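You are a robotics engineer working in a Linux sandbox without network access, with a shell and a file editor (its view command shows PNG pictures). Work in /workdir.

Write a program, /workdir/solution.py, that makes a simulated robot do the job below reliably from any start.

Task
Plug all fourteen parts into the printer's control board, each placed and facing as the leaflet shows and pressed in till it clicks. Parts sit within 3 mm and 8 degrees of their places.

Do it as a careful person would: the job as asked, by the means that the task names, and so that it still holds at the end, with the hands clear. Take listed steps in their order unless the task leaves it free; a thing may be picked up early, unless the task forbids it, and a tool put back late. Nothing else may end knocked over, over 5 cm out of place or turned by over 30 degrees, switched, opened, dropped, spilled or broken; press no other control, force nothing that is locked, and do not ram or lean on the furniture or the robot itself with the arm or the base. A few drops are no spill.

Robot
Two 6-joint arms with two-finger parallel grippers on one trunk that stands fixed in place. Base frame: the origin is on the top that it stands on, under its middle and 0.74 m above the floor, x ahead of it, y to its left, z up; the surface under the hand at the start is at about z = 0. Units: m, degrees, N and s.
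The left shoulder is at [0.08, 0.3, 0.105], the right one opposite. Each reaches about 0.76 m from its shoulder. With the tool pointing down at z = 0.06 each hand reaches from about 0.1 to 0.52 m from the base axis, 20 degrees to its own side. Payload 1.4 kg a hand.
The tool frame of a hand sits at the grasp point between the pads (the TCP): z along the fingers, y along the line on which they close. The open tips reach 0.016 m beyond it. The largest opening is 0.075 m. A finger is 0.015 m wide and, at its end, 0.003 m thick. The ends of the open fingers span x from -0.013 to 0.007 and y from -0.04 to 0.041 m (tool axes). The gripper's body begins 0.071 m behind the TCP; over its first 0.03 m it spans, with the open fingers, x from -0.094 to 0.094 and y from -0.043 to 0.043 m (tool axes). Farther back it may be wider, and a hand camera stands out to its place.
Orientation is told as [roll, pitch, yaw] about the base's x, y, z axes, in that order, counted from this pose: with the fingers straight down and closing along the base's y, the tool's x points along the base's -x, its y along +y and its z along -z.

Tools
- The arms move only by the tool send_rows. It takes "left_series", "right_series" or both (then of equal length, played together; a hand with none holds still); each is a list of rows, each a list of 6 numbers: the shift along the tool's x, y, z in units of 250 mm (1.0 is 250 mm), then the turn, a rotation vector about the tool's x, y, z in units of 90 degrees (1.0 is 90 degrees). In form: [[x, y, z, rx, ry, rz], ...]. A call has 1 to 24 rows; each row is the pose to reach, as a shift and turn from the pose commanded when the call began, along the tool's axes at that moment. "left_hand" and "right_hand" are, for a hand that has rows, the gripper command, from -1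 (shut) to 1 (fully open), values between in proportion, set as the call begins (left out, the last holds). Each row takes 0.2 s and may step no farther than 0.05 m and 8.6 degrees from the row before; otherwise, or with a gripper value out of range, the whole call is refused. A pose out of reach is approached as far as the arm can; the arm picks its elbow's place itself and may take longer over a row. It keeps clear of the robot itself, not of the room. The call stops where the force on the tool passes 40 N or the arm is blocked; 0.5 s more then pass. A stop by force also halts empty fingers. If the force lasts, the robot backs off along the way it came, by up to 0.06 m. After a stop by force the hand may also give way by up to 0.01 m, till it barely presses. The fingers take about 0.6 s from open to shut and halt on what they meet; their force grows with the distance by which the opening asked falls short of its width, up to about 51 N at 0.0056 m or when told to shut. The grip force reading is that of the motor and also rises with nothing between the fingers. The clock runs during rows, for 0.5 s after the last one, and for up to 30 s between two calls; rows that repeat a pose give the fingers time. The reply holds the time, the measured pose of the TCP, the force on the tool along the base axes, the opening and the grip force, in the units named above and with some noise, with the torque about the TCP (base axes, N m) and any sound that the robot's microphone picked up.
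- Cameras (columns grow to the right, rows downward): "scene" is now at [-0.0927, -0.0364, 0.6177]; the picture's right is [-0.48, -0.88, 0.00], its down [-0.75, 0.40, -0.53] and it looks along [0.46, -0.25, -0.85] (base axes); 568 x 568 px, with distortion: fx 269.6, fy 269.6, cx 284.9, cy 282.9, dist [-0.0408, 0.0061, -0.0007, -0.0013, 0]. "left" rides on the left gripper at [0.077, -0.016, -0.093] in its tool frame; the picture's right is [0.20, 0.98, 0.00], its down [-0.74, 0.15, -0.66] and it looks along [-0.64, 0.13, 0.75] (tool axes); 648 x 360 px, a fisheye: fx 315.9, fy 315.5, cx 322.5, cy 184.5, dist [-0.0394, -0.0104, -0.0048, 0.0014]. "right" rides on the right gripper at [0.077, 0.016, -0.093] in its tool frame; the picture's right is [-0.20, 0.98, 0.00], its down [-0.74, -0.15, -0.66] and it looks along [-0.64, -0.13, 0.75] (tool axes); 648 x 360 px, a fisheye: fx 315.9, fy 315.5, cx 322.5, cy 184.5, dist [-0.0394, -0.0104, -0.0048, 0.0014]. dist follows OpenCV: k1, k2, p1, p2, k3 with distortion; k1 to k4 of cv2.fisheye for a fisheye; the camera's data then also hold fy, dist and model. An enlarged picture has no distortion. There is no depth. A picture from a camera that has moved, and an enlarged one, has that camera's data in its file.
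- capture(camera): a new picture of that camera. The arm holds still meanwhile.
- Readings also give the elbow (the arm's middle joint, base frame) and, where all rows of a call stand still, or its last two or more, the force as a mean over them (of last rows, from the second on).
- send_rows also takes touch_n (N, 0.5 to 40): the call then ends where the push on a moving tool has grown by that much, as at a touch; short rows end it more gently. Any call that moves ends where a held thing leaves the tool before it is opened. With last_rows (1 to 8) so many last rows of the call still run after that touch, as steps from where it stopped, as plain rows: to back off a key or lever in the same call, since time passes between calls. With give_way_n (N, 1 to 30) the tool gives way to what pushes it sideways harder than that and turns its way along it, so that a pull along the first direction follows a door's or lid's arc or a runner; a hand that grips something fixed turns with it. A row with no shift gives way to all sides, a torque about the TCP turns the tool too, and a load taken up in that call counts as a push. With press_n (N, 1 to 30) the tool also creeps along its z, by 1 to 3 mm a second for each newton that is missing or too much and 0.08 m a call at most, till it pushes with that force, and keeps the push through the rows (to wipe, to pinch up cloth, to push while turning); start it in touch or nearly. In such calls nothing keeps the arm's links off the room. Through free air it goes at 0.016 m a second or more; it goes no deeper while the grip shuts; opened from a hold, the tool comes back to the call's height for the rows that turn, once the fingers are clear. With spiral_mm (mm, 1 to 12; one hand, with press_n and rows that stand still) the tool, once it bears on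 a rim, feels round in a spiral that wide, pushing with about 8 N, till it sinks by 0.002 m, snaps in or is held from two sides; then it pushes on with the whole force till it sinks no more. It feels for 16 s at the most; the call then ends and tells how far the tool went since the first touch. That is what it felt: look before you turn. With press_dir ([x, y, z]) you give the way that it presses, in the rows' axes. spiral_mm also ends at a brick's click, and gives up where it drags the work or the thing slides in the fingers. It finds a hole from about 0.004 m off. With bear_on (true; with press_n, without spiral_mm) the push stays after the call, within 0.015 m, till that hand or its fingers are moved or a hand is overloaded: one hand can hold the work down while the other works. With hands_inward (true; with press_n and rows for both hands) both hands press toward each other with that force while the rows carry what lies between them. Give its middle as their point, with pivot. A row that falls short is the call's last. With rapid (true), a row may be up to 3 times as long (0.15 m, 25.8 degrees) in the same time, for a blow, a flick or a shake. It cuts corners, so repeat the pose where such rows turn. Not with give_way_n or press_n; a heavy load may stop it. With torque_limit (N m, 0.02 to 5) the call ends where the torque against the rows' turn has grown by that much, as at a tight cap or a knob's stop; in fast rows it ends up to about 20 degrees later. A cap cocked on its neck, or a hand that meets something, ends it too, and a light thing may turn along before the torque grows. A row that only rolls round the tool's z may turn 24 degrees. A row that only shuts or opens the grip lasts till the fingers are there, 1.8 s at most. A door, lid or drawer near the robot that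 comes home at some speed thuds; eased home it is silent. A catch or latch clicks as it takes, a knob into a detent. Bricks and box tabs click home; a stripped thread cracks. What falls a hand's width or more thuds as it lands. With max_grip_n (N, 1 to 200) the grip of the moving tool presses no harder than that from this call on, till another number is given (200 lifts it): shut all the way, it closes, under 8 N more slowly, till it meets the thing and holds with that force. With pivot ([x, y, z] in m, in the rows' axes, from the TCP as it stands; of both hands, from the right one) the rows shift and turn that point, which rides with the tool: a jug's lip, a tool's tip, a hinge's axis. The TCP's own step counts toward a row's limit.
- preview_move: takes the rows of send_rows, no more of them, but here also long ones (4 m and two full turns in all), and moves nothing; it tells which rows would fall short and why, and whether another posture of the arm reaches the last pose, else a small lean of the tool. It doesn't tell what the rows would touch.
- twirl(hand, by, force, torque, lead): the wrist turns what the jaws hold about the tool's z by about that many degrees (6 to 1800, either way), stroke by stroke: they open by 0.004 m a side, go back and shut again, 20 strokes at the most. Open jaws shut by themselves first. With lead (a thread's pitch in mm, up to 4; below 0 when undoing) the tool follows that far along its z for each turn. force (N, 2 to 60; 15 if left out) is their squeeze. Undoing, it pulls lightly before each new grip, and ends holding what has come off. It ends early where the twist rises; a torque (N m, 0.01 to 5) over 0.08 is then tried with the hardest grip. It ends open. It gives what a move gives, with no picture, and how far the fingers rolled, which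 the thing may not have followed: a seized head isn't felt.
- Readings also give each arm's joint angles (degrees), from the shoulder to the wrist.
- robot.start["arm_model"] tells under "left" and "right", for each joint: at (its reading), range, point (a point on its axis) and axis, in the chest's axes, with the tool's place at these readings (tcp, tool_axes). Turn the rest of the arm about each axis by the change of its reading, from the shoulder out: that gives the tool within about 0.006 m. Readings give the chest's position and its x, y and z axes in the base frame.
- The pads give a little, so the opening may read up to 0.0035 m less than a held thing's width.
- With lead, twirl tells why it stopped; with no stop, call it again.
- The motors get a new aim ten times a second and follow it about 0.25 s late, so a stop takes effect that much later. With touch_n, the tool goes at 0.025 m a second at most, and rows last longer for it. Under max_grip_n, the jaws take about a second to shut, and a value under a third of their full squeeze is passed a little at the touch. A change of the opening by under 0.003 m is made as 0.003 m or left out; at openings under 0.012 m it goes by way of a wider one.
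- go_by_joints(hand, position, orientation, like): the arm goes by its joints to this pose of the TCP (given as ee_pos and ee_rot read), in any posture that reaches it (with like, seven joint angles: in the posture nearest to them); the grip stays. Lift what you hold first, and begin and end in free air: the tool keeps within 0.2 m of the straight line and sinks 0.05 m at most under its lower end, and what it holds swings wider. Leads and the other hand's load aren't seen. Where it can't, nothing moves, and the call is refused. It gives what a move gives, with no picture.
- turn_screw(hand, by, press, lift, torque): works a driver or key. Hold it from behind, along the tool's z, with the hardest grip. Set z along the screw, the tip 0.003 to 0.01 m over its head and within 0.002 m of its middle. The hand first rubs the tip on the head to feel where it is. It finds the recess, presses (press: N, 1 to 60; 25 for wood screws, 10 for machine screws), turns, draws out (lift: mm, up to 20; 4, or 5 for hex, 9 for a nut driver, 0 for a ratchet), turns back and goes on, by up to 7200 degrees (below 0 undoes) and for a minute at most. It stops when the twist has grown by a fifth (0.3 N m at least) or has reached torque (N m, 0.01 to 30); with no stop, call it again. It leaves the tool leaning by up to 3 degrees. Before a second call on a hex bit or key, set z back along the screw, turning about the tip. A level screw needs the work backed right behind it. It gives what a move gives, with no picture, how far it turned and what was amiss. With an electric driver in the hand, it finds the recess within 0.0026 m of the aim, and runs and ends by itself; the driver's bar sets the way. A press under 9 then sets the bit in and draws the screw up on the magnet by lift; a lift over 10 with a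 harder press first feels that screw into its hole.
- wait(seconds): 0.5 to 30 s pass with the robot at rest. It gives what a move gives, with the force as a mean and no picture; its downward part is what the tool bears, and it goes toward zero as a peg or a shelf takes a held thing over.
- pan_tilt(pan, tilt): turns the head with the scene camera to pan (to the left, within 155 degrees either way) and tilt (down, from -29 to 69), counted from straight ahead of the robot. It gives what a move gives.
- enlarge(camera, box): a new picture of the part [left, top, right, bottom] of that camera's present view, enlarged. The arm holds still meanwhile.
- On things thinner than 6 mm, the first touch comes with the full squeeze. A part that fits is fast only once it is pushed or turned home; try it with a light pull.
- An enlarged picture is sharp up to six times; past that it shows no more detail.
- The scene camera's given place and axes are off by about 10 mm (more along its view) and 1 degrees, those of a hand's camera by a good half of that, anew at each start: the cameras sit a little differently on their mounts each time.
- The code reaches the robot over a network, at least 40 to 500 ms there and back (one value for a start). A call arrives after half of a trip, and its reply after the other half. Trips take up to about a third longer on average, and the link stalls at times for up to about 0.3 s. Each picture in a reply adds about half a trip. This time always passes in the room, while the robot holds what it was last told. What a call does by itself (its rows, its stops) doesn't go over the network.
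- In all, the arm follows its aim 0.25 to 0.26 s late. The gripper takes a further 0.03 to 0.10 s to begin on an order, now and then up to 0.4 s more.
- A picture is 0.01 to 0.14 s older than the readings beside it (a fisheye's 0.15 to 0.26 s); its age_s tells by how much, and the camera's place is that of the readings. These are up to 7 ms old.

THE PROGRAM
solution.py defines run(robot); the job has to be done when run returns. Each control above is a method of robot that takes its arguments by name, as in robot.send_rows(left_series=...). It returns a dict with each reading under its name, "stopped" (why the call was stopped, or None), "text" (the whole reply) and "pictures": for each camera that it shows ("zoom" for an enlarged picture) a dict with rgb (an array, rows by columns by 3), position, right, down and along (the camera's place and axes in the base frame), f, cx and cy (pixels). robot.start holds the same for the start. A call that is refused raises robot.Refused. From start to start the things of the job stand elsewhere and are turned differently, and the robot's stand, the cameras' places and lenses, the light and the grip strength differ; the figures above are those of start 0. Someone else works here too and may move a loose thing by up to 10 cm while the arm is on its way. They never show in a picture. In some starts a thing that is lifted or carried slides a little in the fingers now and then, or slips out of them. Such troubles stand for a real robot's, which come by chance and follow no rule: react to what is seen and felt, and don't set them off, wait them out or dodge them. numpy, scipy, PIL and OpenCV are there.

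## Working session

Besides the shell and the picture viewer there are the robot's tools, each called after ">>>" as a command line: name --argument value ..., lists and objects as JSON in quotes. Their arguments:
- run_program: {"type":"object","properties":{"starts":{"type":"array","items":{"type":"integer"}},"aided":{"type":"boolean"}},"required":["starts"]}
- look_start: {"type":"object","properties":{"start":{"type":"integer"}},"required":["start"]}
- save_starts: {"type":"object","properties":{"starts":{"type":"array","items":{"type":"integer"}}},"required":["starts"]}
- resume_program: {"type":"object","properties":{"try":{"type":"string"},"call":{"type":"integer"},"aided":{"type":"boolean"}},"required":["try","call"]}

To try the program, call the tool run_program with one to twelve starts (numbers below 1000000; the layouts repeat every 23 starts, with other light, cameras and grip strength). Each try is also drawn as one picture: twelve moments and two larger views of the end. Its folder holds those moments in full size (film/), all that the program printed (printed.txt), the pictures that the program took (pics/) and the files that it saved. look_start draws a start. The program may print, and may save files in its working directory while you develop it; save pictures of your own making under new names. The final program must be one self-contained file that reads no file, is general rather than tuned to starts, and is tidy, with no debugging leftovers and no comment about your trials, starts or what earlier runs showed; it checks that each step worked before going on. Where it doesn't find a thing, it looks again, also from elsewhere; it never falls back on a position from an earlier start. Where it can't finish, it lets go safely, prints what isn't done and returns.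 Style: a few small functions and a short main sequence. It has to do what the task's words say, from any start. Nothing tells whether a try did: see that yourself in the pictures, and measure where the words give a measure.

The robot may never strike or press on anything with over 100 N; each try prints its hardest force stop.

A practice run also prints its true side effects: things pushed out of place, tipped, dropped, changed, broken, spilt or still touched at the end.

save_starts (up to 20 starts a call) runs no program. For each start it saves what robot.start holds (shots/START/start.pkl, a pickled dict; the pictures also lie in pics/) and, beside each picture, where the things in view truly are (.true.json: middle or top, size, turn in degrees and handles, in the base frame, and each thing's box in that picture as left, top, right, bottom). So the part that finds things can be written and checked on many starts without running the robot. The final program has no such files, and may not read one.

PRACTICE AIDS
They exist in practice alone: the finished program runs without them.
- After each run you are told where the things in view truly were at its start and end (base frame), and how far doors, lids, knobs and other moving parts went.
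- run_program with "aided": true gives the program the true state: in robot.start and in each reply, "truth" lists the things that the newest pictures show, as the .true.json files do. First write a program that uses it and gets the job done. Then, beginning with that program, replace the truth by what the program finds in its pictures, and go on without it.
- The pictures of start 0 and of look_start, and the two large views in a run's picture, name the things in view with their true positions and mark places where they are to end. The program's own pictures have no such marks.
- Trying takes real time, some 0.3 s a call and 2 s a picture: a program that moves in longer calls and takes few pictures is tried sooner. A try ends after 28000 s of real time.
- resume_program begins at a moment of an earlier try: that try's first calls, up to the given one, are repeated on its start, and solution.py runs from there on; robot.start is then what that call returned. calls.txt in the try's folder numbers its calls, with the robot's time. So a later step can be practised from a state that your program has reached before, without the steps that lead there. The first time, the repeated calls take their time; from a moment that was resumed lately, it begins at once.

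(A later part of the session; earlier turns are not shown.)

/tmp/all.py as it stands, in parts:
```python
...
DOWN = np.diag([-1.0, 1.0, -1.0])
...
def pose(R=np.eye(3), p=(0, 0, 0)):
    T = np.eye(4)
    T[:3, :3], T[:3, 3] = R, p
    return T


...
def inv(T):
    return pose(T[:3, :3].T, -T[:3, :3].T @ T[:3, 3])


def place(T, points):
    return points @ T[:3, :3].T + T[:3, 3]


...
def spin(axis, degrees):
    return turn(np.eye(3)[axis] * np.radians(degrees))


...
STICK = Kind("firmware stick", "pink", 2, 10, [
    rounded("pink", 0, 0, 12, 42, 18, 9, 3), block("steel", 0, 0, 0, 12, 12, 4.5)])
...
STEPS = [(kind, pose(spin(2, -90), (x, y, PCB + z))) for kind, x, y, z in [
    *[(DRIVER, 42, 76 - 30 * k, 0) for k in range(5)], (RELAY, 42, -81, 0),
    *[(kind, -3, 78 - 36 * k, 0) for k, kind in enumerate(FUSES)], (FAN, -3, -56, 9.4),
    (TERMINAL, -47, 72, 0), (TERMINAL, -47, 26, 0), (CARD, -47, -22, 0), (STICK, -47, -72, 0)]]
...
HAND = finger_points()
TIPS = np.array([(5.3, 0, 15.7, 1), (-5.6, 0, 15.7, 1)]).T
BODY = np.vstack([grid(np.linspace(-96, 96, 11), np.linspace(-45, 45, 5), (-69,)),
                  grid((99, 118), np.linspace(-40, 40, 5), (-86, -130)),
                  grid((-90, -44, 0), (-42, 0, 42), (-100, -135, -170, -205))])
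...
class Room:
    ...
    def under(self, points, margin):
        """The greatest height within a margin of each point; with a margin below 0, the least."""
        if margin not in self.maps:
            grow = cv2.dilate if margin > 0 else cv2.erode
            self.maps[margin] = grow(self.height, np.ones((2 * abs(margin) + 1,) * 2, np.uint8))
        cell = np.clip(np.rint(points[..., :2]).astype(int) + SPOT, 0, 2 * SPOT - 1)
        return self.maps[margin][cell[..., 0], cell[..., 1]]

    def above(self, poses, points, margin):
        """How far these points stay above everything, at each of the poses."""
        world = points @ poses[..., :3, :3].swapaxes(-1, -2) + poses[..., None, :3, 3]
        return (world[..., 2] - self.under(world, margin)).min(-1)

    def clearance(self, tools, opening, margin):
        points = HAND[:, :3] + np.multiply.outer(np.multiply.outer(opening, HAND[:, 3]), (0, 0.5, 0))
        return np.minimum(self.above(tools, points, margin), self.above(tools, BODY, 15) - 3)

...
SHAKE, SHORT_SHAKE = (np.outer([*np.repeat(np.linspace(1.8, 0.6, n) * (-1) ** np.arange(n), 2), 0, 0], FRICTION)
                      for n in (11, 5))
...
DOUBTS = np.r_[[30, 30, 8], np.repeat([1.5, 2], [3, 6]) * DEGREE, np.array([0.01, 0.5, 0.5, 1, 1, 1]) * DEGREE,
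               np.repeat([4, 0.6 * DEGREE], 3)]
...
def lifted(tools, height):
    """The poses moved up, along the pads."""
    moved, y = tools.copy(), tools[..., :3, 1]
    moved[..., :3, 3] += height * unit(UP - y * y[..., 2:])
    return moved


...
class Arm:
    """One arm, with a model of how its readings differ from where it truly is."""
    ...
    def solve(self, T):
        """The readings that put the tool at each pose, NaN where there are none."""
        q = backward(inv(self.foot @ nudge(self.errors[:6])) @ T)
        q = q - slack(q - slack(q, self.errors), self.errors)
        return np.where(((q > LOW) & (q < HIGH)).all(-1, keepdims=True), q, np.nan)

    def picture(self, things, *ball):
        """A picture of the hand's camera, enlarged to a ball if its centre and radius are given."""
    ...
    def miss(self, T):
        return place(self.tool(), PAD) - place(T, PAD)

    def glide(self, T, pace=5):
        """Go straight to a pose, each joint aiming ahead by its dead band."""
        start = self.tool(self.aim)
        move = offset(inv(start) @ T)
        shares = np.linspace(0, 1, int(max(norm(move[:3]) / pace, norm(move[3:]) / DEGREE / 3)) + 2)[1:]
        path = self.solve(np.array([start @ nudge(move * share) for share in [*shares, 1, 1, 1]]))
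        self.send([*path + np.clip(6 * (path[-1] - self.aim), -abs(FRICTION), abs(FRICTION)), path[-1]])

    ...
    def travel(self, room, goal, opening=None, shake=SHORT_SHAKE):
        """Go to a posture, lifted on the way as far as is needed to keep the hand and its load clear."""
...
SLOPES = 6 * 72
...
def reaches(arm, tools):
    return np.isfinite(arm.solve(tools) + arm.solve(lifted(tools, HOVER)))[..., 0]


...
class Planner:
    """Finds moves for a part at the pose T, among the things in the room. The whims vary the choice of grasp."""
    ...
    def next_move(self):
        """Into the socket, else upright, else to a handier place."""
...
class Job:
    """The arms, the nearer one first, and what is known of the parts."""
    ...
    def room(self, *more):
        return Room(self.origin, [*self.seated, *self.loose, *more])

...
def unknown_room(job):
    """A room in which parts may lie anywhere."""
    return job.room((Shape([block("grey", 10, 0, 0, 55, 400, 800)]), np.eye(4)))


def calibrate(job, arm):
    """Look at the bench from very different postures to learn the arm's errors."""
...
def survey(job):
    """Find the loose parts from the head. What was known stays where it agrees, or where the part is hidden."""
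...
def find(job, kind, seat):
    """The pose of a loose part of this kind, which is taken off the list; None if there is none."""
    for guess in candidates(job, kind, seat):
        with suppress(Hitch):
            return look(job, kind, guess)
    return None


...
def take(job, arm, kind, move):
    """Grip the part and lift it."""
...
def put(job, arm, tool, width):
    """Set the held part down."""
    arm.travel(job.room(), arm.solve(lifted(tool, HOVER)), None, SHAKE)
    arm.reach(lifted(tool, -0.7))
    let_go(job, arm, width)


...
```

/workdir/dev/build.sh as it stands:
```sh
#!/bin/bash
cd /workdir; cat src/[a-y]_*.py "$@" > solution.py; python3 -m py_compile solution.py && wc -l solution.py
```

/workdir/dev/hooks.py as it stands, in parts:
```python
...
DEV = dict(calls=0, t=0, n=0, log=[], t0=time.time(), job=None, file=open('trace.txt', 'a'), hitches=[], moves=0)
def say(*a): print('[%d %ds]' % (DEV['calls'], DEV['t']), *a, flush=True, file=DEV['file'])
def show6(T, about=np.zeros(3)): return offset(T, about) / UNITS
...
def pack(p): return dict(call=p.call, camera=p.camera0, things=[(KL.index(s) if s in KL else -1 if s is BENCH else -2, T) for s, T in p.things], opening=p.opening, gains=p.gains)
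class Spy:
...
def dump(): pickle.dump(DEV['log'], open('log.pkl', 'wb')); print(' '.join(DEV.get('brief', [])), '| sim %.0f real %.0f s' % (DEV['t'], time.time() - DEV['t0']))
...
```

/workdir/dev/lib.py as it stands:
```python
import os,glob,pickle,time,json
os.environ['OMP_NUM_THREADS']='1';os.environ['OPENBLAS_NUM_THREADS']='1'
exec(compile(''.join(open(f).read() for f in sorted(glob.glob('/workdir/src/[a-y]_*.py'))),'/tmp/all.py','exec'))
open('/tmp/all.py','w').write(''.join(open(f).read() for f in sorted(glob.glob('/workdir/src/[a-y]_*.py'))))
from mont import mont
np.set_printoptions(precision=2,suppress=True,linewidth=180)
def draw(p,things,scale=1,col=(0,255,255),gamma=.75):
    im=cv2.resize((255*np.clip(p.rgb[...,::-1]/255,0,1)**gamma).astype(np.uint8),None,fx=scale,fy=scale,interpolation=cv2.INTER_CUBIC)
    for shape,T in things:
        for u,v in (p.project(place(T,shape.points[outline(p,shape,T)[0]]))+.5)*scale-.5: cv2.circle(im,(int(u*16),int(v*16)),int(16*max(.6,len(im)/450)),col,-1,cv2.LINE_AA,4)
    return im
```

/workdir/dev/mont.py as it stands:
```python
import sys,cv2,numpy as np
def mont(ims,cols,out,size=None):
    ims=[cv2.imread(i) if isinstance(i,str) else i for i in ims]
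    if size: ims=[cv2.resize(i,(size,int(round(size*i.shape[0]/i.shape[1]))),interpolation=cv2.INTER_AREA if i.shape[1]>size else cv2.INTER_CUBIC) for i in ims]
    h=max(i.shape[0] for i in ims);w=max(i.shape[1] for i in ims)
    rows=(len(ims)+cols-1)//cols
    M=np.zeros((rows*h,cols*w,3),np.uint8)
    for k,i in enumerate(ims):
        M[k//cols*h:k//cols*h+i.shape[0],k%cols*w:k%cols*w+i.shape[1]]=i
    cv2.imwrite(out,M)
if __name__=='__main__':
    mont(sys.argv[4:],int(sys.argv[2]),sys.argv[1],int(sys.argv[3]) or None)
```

```bash
cd /workdir && cat > dev/x5.py <<'EOF'


def run(robot):
    job = Job(Spy(robot)); arm = job.arms[0]; out = []
    calibrate(job, arm); survey(job)
    T = find(job, STICK, STEPS[13][1])
    move = Planner(arm, job.room(), STICK, T, STEPS[13][1], np.zeros(SLOPES)).next_move()
    take(job, arm, STICK, move); room = unknown_room(job); rng = np.random.default_rng(1)
    goals = []
    while len(goals) < 70:
        lean = rng.choice([0, 25, -25, 42, -42, 42, -42]); p = np.array([rng.uniform(-180, 160), rng.uniform(-320, 320), 0])
        tool = pose(spin(2, rng.uniform(0, 360)) @ spin(1, lean) @ spin(0, rng.uniform(-3, 3)) @ DOWN, p)
        tool[2, 3] += 12 - min(room.clearance(tool, 30, 8), room.above(tool, arm.load, 8))
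        if tool[2, 3] < 125 and reaches(arm, tool): goals.append(arm.solve(tool))
    while goals:
        q = goals.pop((abs(np.array(goals) - arm.q) * [2, 1, 1, 1, 1, .6]).max(1).argmin())
        try:
            arm.travel(room, q); DEV['truth'] = None; p = arm.picture(job.seated)
            out.append(dict(q=arm.q, truth=[t for t in DEV['truth'] or [] if 'stick' in t['name'] or 'board' in t['name']], call=DEV['calls'], pic=pack(p)))
        except Hitch: pass
    pickle.dump(dict(out=out, sightings=arm.sightings, errors=arm.errors, foot=arm.foot, mount=arm.mount, hold=move.hold, origin=job.origin), open('kin.pkl', 'wb'))
    put(job, arm, move.tool, move.width); dump()
EOF
dev/build.sh dev/hooks.py dev/x5.py
```

```text
1536 solution.py
```

>>> run_program --starts '[2,5,4]' --aided true

```text
start 2: the program ran to its end; ended at 580 s after 202 calls; force stops 0; side effects: none; picture: runs/017_start2/film.png
truly, at the start (base frame, m): stepper driver middle [0.297, -0.03, 0.016], turned -104.0 degrees; stepper driver middle [0.434, -0.046, 0.016], turned 82.0 degrees; stepper driver middle [0.387, -0.139, 0.022], turned 9.0 degrees; stepper driver middle [0.465, -0.137, 0.016], turned 100.0 degrees; stepper driver middle [0.349, -0.159, 0.016], turned -69.0 degrees; red blade fuse middle [0.472, -0.096, 0.011], turned -66.0 degrees; blue blade fuse middle [0.267, 0.047, 0.003], turned 24.0 degrees; yellow blade fuse middle [0.303, -0.148, 0.011], turned 96.0 degrees; terminal block middle [0.15, -0.161, 0.007], turned -141.0 degrees; terminal block middle [0.199, -0.118, 0.012], turned -19.0 degrees; heater relay middle [0.455, -0.201, 0.016], turned -54.0 degrees; wireless card middle [0.318, -0.47, 0.027], turned -90.0 degrees;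 firmware stick middle [0.263, -0.47, 0.031], turned -90.0 degrees; board fan middle [0.318, -0.555, 0.02], turned -90.0 degrees; electronics board middle [0.348, -0.3, 0.01], turned -90.0 degrees; control board case middle [0.308, -0.3, 0.023], turned -90.0 degrees
truly, at the end (base frame, m): stepper driver middle [0.297, -0.03, 0.016], turned -104.0 degrees; stepper driver middle [0.434, -0.046, 0.016], turned 82.0 degrees; stepper driver middle [0.387, -0.139, 0.022], turned 9.0 degrees; stepper driver middle [0.465, -0.137, 0.016], turned 100.0 degrees; stepper driver middle [0.349, -0.159, 0.016], turned -69.0 degrees; red blade fuse middle [0.472, -0.096, 0.011], turned -66.0 degrees; blue blade fuse middle [0.267, 0.047, 0.003], turned 24.0 degrees; yellow blade fuse middle [0.303, -0.148, 0.011], turned 96.0 degrees; terminal block middle [0.15, -0.161, 0.007], turned -141.0 degrees; terminal block middle [0.199, -0.118, 0.012], turned -19.0 degrees; heater relay middle [0.455, -0.201, 0.016], turned -52.0 degrees; wireless card middle [0.318, -0.47, 0.027], turned -90.0 degrees; firmware stick middle [0.263, -0.469, 0.031], turned -91.0 degrees; board fan middle [0.318, -0.555, 0.02], turned -90.0 degrees; control board case middle [0.308, -0.3, 0.023], turned -90.0 degrees; electronics board middle [0.348, -0.3, 0.01], turned -90.0 degrees
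 | sim 580 real 653 s

start 5: the program ran to its end; ended at 535 s after 206 calls; force stops 0; side effects: none; picture: runs/017_start5/film.png
truly, at the start (base frame, m): stepper driver middle [0.376, -0.042, 0.016], turned 9.0 degrees; stepper driver middle [0.411, -0.06, 0.016], turned -129.0 degrees; stepper driver middle [0.393, -0.171, 0.016], turned -77.0 degrees; stepper driver middle [0.292, -0.214, 0.016], turned -134.0 degrees; stepper driver middle [0.38, -0.265, 0.016], turned -30.0 degrees; red blade fuse middle [0.362, -0.361, 0.011], turned 147.0 degrees; blue blade fuse middle [0.4, -0.117, 0.011], turned 61.0 degrees; yellow blade fuse middle [0.368, -0.398, 0.011], turned -41.0 degrees; terminal block middle [0.213, -0.159, 0.015], turned 130.0 degrees; terminal block middle [0.143, -0.07, 0.007], turned -173.0 degrees; heater relay middle [0.338, -0.488, 0.016], turned 162.0 degrees; wireless card middle [0.268, -0.52, 0.027], turned -90.0 degrees; firmware stick middle [0.213, -0.52, 0.031], turned -90.0 degrees; board fan middle [0.268, -0.605, 0.02], turned -90.0 degrees; drop off tray middle [0.458, 0.27, 0.03], turned -90.0 degrees; electronics board middle [0.298, -0.35, 0.01], turned -90.0 degrees
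truly, at the end (base frame, m): stepper driver middle [0.376, -0.042, 0.016], turned 9.0 degrees; stepper driver middle [0.411, -0.06, 0.016], turned -129.0 degrees; stepper driver middle [0.393, -0.171, 0.016], turned -77.0 degrees; stepper driver middle [0.292, -0.214, 0.016], turned -134.0 degrees; stepper driver middle [0.38, -0.265, 0.016], turned -30.0 degrees; red blade fuse middle [0.362, -0.361, 0.011], turned 147.0 degrees; blue blade fuse middle [0.4, -0.117, 0.011], turned 61.0 degrees; yellow blade fuse middle [0.368, -0.398, 0.011], turned -41.0 degrees; terminal block middle [0.213, -0.159, 0.015], turned 130.0 degrees; terminal block middle [0.143, -0.07, 0.007], turned -173.0 degrees; heater relay middle [0.338, -0.488, 0.016], turned 162.0 degrees; wireless card middle [0.268, -0.52, 0.027], turned -90.0 degrees; firmware stick middle [0.212, -0.52, 0.031], turned -90.0 degrees; board fan middle [0.268, -0.605, 0.02], turned -90.0 degrees; control board case middle [0.258, -0.35, 0.023], turned -90.0 degrees; electronics board middle [0.298, -0.35, 0.01], turned -90.0 degrees
 | sim 535 real 647 s

start 4: the program ran to its end; ended at 653 s after 206 calls; force stops 0; side effects: none; picture: runs/017_start4/film.png
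truly, at the start (base frame, m): stepper driver middle [0.451, -0.032, 0.016], turned -66.0 degrees; stepper driver middle [0.345, -0.053, 0.016], turned 177.0 degrees; stepper driver middle [0.446, -0.327, 0.016], turned -148.0 degrees; stepper driver middle [0.469, -0.184, 0.016], turned 142.0 degrees; stepper driver middle [0.312, -0.115, 0.021], turned 161.0 degrees; red blade fuse middle [0.352, -0.11, 0.011], turned -180.0 degrees; blue blade fuse middle [0.22, -0.01, 0.011], turned 168.0 degrees; yellow blade fuse middle [0.422, -0.26, 0.011], turned 80.0 degrees; terminal block middle [0.191, -0.091, 0.007], turned -114.0 degrees; terminal block middle [0.191, -0.038, 0.007], turned 80.0 degrees; heater relay middle [0.428, -0.127, 0.016], turned -150.0 degrees; wireless card middle [0.318, -0.47, 0.027], turned -90.0 degrees; firmware stick middle [0.263, -0.47, 0.031], turned -90.0 degrees; board fan middle [0.318, -0.555, 0.02], turned -90.0 degrees; electronics board middle [0.348, -0.3, 0.01], turned -90.0 degrees; control board case middle [0.308, -0.3, 0.023], turned -90.0 degrees
truly, at the end (base frame, m): stepper driver middle [0.451, -0.032, 0.016], turned -66.0 degrees; stepper driver middle [0.345, -0.053, 0.016], turned 177.0 degrees; stepper driver middle [0.446, -0.327, 0.016], turned -148.0 degrees; stepper driver middle [0.469, -0.184, 0.016], turned 142.0 degrees; stepper driver middle [0.312, -0.115, 0.021], turned 161.0 degrees; red blade fuse middle [0.352, -0.11, 0.011], turned -179.0 degrees; blue blade fuse middle [0.22, -0.01, 0.011], turned 168.0 degrees; yellow blade fuse middle [0.422, -0.26, 0.011], turned 80.0 degrees; terminal block middle [0.191, -0.091, 0.007], turned -114.0 degrees; terminal block middle [0.191, -0.038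, 0.007], turned 80.0 degrees; heater relay middle [0.428, -0.127, 0.016], turned -149.0 degrees; wireless card middle [0.318, -0.47, 0.027], turned -90.0 degrees; firmware stick middle [0.263, -0.47, 0.031], turned -90.0 degrees; board fan middle [0.318, -0.555, 0.02], turned -90.0 degrees; control board case middle [0.308, -0.3, 0.023], turned -90.0 degrees; electronics board middle [0.348, -0.3, 0.01], turned -90.0 degrees
 | sim 653 real 721 s
```

```bash
cd /workdir/dev && cat > k3.py <<'EOF'
from lib import *
import sys
ORI={2:(308,-300,0),4:(308,-300,0),5:(258,-350,0)}
def load(s):
    d=pickle.load(open(f'../runs/017_start{s}/kin.pkl','rb'));r=type('R',(),{})();r.start=pickle.load(open(f'../shots/{s}/start.pkl','rb'))
    arm=Arm(r,'right',np.zeros(3));arm.foot,arm.errors,arm.mount,arm.sightings=d['foot'],d['errors'],d['mount'],d['sightings']
    o=[e for e in d['out'] if any('stick' in t['name'] for t in e['truth'])]
    q=np.array([e['q'] for e in o]);st=[[t for t in e['truth'] if 'stick' in t['name']][0] for e in o]
    X=np.array([t['centre'] for t in st])*1000-ORI[s];return d,arm,q,X,st
if __name__=='__main__':
  for s in (2,5,4):
    d,arm,q,X,st=load(s);T=arm.tool(q);loc=np.array([place(inv(t),x) for t,x in zip(T,X)]);lean=np.degrees(np.arcsin(T[:,2,0]))
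    c=np.median(loc[abs(lean)<10],0);E=X-np.array([place(t,c) for t in T])
    print(s,len(q),'c',c,'planned',place(inv(d['hold']),STICK.centre),'err',(d['errors']/DOUBTS).round(1))
    for L in (-42,-25,0,25,42):
        k=abs(lean-L)<7
        if k.any(): print('  lean',L,k.sum(),'mean',E[k].mean(0),'sd',E[k].std(0),'z range',E[k,2].min().round(1),E[k,2].max().round(1),'tool',(loc[k]-c).mean(0),(loc[k]-c).std(0),'tilt',np.mean([t['tilt'] for t,b in zip(st,k) if b]-np.degrees(np.arccos(-T[k,2,2]))).round(1))
EOF
python3 k3.py
```

```text
2 70 c [-2.03  0.96  8.26] planned [-3.  0.  8.] err [ 0.  -0.6  0.1 -0.1 -0.5 -0.  -0.1 -0.1  0.3 -1.   0.6  0.8  0.   0.3 -0.1  0.7  0.8  0.1 -1.3  0.5 -1.8 -0.3 -0.7  0.2]
  lean -42 29 mean [ 0.41 -0.31  0.32] sd [0.73 0.6  0.61] z range -1.2 1.2 tool [-0.53 -0.38  0.04] [0.72 0.55 0.61] tilt 0.2
  lean -25 10 mean [ 0.12 -0.16  0.19] sd [0.64 0.59 0.63] z range -1.1 1.0 tool [-0.2  -0.23 -0.11] [0.67 0.48 0.68] tilt 0.4
  lean 0 11 mean [-0.51 -0.07 -0.11] sd [0.52 0.47 0.46] z range -1.2 0.4 tool [-0.1  -0.09  0.12] [0.51 0.69 0.46] tilt 0.2
  lean 25 7 mean [ 0.03 -0.1   0.01] sd [0.74 0.27 0.67] z range -0.9 1.0 tool [-0.28  0.05 -0.14] [0.67 0.38 0.63] tilt 0.1
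  lean 42 13 mean [ 0.15 -0.19  0.21] sd [0.59 0.7  0.65] z range -1.2 1.1 tool [ 0.42 -0.03  0.09] [0.59 0.6  0.68] tilt -0.1
5 70 c [-3.36  0.23  8.33] planned [-3.  0.  8.] err [-0.5  0.2 -0.4 -0.2 -0.8 -0.1 -0.2  0.1 -0.  -1.4  1.   0.4  0.   0.2 -0.3  0.4  0.6  0.  -0.9  0.8  1.4  0.8 -1.   0. ]
  lean -42 28 mean [-1.21 -0.17 -0.93] sd [1.04 1.42 0.63] z range -2.6 0.2 tool [ 1.54  0.05 -0.15] [0.88 1.37 0.89] tilt -0.2
  lean -25 14 mean [-0.72 -0.07 -0.3 ] sd [0.65 1.34 0.65] z range -2.0 0.9 tool [ 1.17  0.34 -0.22] [0.8  0.88 0.54] tilt -0.2
  lean 0 9 mean [-0.19  0.13 -0.01] sd [0.62 0.5  0.48] z range -1.2 0.5 tool [ 0.06 -0.15  0.01] [0.59 0.55 0.49] tilt -0.1
  lean 25 8 mean [-0.97  0.17  0.14] sd [0.38 1.04 0.3 ] z range -0.4 0.7 tool [-0.4  -0.02 -0.33] [0.59 1.26 0.33] tilt 0.1
  lean 42 11 mean [-0.79  0.04  0.2 ] sd [0.92 1.3  0.63] z range -0.7 1.2 tool [-0.04  0.22 -0.3 ] [0.77 1.59 0.57] tilt -0.1
4 70 c [-2.23 -0.92  7.73] planned [-3.  0.  8.] err [-0.1  0.  -0.4 -0.  -0.6  0.   0.  -0.   0.1  1.   0.2 -1.1 -0.   0.2 -0.1  0.5  0.7  0.2 -0.3  0.3 -2.2 -0.1 -0.9 -0.3]
  lean -42 27 mean [ 0.24  0.09 -0.33] sd [0.77 0.71 0.66] z range -1.7 0.7 tool [ 0.09 -0.13  0.36] [0.75 0.7  0.71] tilt 0.3
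  lean -25 9 mean [0.09 0.1  0.02] sd [0.67 0.76 0.64] z range -0.8 1.3 tool [ 0.2  -0.43 -0.12] [0.59 0.57 0.74] tilt 0.3
  lean 0 14 mean [-0.33  0.26 -0.12] sd [0.42 0.44 0.8 ] z range -1.7 1.3 tool [ 0.08 -0.1   0.12] [0.4  0.62 0.79] tilt -0.1
  lean 25 8 mean [ 0.15  0.   -0.48] sd [0.8  0.59 0.54] z range -1.4 0.5 tool [-0.59  0.17  0.24] [0.59 0.69 0.54] tilt -0.3
  lean 42 12 mean [0.23 0.02 0.16] sd [0.98 0.58 0.59] z range -1.0 1.2 tool [ 0.09  0.18 -0.13] [0.61 0.75 0.87] tilt -0.5
```

```bash
cd /workdir && cat > dev/x6.py <<'EOF'


def run(robot):
    job = Job(Spy(robot)); arm = job.arms[0]; out = []
    calibrate(job, arm); survey(job)
    room = job.room(); rng = np.random.default_rng(1); goals = []
    pts = np.vstack([HAND[:, :3] + np.outer(HAND[:, 3], (0, 10, 0)), BODY])
    for lean in [0, 0, *[s * a for a in (30, 38, 42, 45) for s in (1, -1)] * 4]:
        for _ in range(5000):
            p = np.array([rng.uniform(-180, 160), rng.uniform(-320, 320), 0]); p[2] = room.under(p, 20)
            if p[2] not in (0, 8) or room.under(p, -20) != p[2]: continue
            tool = pose(spin(2, rng.uniform(0, 360)) @ spin(1, lean) @ DOWN, p)
            tool[2, 3] += p[2] - (tool[2] @ TIPS).min()
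            W = place(tool, pts); near = W[:, 2] < p[2] + 25; low = W[W[:, 2] < p[2] + W[:, 2].min() - p[2] + 6]
            if (room.under(W[near], 12) <= p[2]).all() and (room.under(low, -5) == p[2]).all() and room.above(tool, pts[~near], 15) > 15 and reaches(arm, tool) and reaches(arm, lifted(tool, -10)):
                goals.append((tool, lean, p[2])); break
    while goals:
        tool, lean, z = goals.pop((abs(np.array([arm.solve(g[0]) for g in goals]) - arm.q) * [2, 1, 1, 1, 1, .6]).max(1).argmin())
        try:
            arm.travel(room, arm.solve(lifted(tool, 55)), 20, SHAKE); arm.glide(lifted(tool, 22)); air = arm.miss(lifted(tool, 22)); res = []
            for deep in (2, 8):
                arm.glide(lifted(tool, -deep)); W = place(arm.tool(), pts)[:, 2] - z
                res.append((arm.miss(tool), (arm.tool()[2] @ TIPS).min() - z, W[:len(HAND)].min(), W[len(HAND):].min(), show6(inv(tool) @ arm.tool())[4], DEV['reply']['right_ft_force'][2]))
            say('T', lean, 'air', air, *['| %s tip %.1f fin %.1f body %.1f turn %.1f F %.1f' % r for r in res], 'q', np.degrees(arm.q).round())
            arm.glide(lifted(tool, 35), 8)
        except Hitch: pass
    dump()
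EOF
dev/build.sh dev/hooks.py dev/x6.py
```

```text
1541 solution.py
```

>>> run_program --starts '[5,4]'

```text
start 5: the program ran to its end; ended at 660 s after 232 calls; force stops 0; side effects: none; picture: runs/018_start5/film.png
truly, at the start (base frame, m): stepper driver middle [0.376, -0.042, 0.016], turned 9.0 degrees; stepper driver middle [0.411, -0.06, 0.016], turned -129.0 degrees; stepper driver middle [0.393, -0.171, 0.016], turned -77.0 degrees; stepper driver middle [0.292, -0.214, 0.016], turned -134.0 degrees; stepper driver middle [0.38, -0.265, 0.016], turned -30.0 degrees; red blade fuse middle [0.362, -0.361, 0.011], turned 147.0 degrees; blue blade fuse middle [0.4, -0.117, 0.011], turned 61.0 degrees; yellow blade fuse middle [0.368, -0.398, 0.011], turned -41.0 degrees; terminal block middle [0.213, -0.159, 0.015], turned 130.0 degrees; terminal block middle [0.143, -0.07, 0.007], turned -173.0 degrees; heater relay middle [0.338, -0.488, 0.016], turned 162.0 degrees; wireless card middle [0.268, -0.52, 0.027], turned -90.0 degrees; firmware stick middle [0.213, -0.52, 0.031], turned -90.0 degrees; board fan middle [0.268, -0.605, 0.02], turned -90.0 degrees; drop off tray middle [0.458, 0.27, 0.03], turned -90.0 degrees; electronics board middle [0.298, -0.35, 0.01], turned -90.0 degrees
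truly, at the end (base frame, m): stepper driver middle [0.376, -0.042, 0.016], turned 9.0 degrees; stepper driver middle [0.411, -0.06, 0.016], turned -129.0 degrees; stepper driver middle [0.393, -0.171, 0.016], turned -77.0 degrees; stepper driver middle [0.292, -0.214, 0.016], turned -134.0 degrees; stepper driver middle [0.38, -0.265, 0.016], turned -30.0 degrees; red blade fuse middle [0.362, -0.361, 0.011], turned 147.0 degrees; blue blade fuse middle [0.4, -0.117, 0.011], turned 61.0 degrees; yellow blade fuse middle [0.368, -0.398, 0.011], turned -41.0 degrees; terminal block middle [0.213, -0.159, 0.015], turned 130.0 degrees; terminal block middle [0.143, -0.07, 0.007], turned -173.0 degrees; heater relay middle [0.338, -0.488, 0.016], turned 161.0 degrees; drop off tray middle [0.458, 0.27, 0.03], turned -90.0 degrees; control board case middle [0.258, -0.35, 0.023], turned -90.0 degrees; electronics board middle [0.298, -0.35, 0.01], turned -90.0 degrees
 | sim 660 real 510 s

start 4: the program ran to its end; ended at 777 s after 231 calls; force stops 1, the hardest at 52 N; side effects: none; picture: runs/018_start4/film.png
truly, at the start (base frame, m): stepper driver middle [0.451, -0.032, 0.016], turned -66.0 degrees; stepper driver middle [0.345, -0.053, 0.016], turned 177.0 degrees; stepper driver middle [0.446, -0.327, 0.016], turned -148.0 degrees; stepper driver middle [0.469, -0.184, 0.016], turned 142.0 degrees; stepper driver middle [0.312, -0.115, 0.021], turned 161.0 degrees; red blade fuse middle [0.352, -0.11, 0.011], turned -180.0 degrees; blue blade fuse middle [0.22, -0.01, 0.011], turned 168.0 degrees; yellow blade fuse middle [0.422, -0.26, 0.011], turned 80.0 degrees; terminal block middle [0.191, -0.091, 0.007], turned -114.0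 degrees; terminal block middle [0.191, -0.038, 0.007], turned 80.0 degrees; heater relay middle [0.428, -0.127, 0.016], turned -150.0 degrees; wireless card middle [0.318, -0.47, 0.027], turned -90.0 degrees; firmware stick middle [0.263, -0.47, 0.031], turned -90.0 degrees; board fan middle [0.318, -0.555, 0.02], turned -90.0 degrees; electronics board middle [0.348, -0.3, 0.01], turned -90.0 degrees; control board case middle [0.308, -0.3, 0.023], turned -90.0 degrees
truly, at the end (base frame, m): stepper driver middle [0.451, -0.032, 0.016], turned -66.0 degrees; stepper driver middle [0.345, -0.053, 0.016], turned 177.0 degrees; stepper driver middle [0.446, -0.327, 0.016], turned -148.0 degrees; stepper driver middle [0.469, -0.184, 0.016], turned 142.0 degrees; stepper driver middle [0.312, -0.115, 0.021], turned 161.0 degrees; red blade fuse middle [0.352, -0.11, 0.011], turned -179.0 degrees; blue blade fuse middle [0.22, -0.01, 0.011], turned 168.0 degrees; yellow blade fuse middle [0.422, -0.26, 0.011], turned 80.0 degrees; terminal block middle [0.191, -0.091, 0.007], turned -114.0 degrees; terminal block middle [0.191, -0.038, 0.007], turned 80.0 degrees; heater relay middle [0.428, -0.127, 0.016], turned -149.0 degrees; control board case middle [0.308, -0.3, 0.023], turned -90.0 degrees; electronics board middle [0.348, -0.3, 0.01], turned -90.0 degrees; drop off tray middle [0.508, 0.32, 0.03], turned -90.0 degrees
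 | sim 777 real 575 s
```

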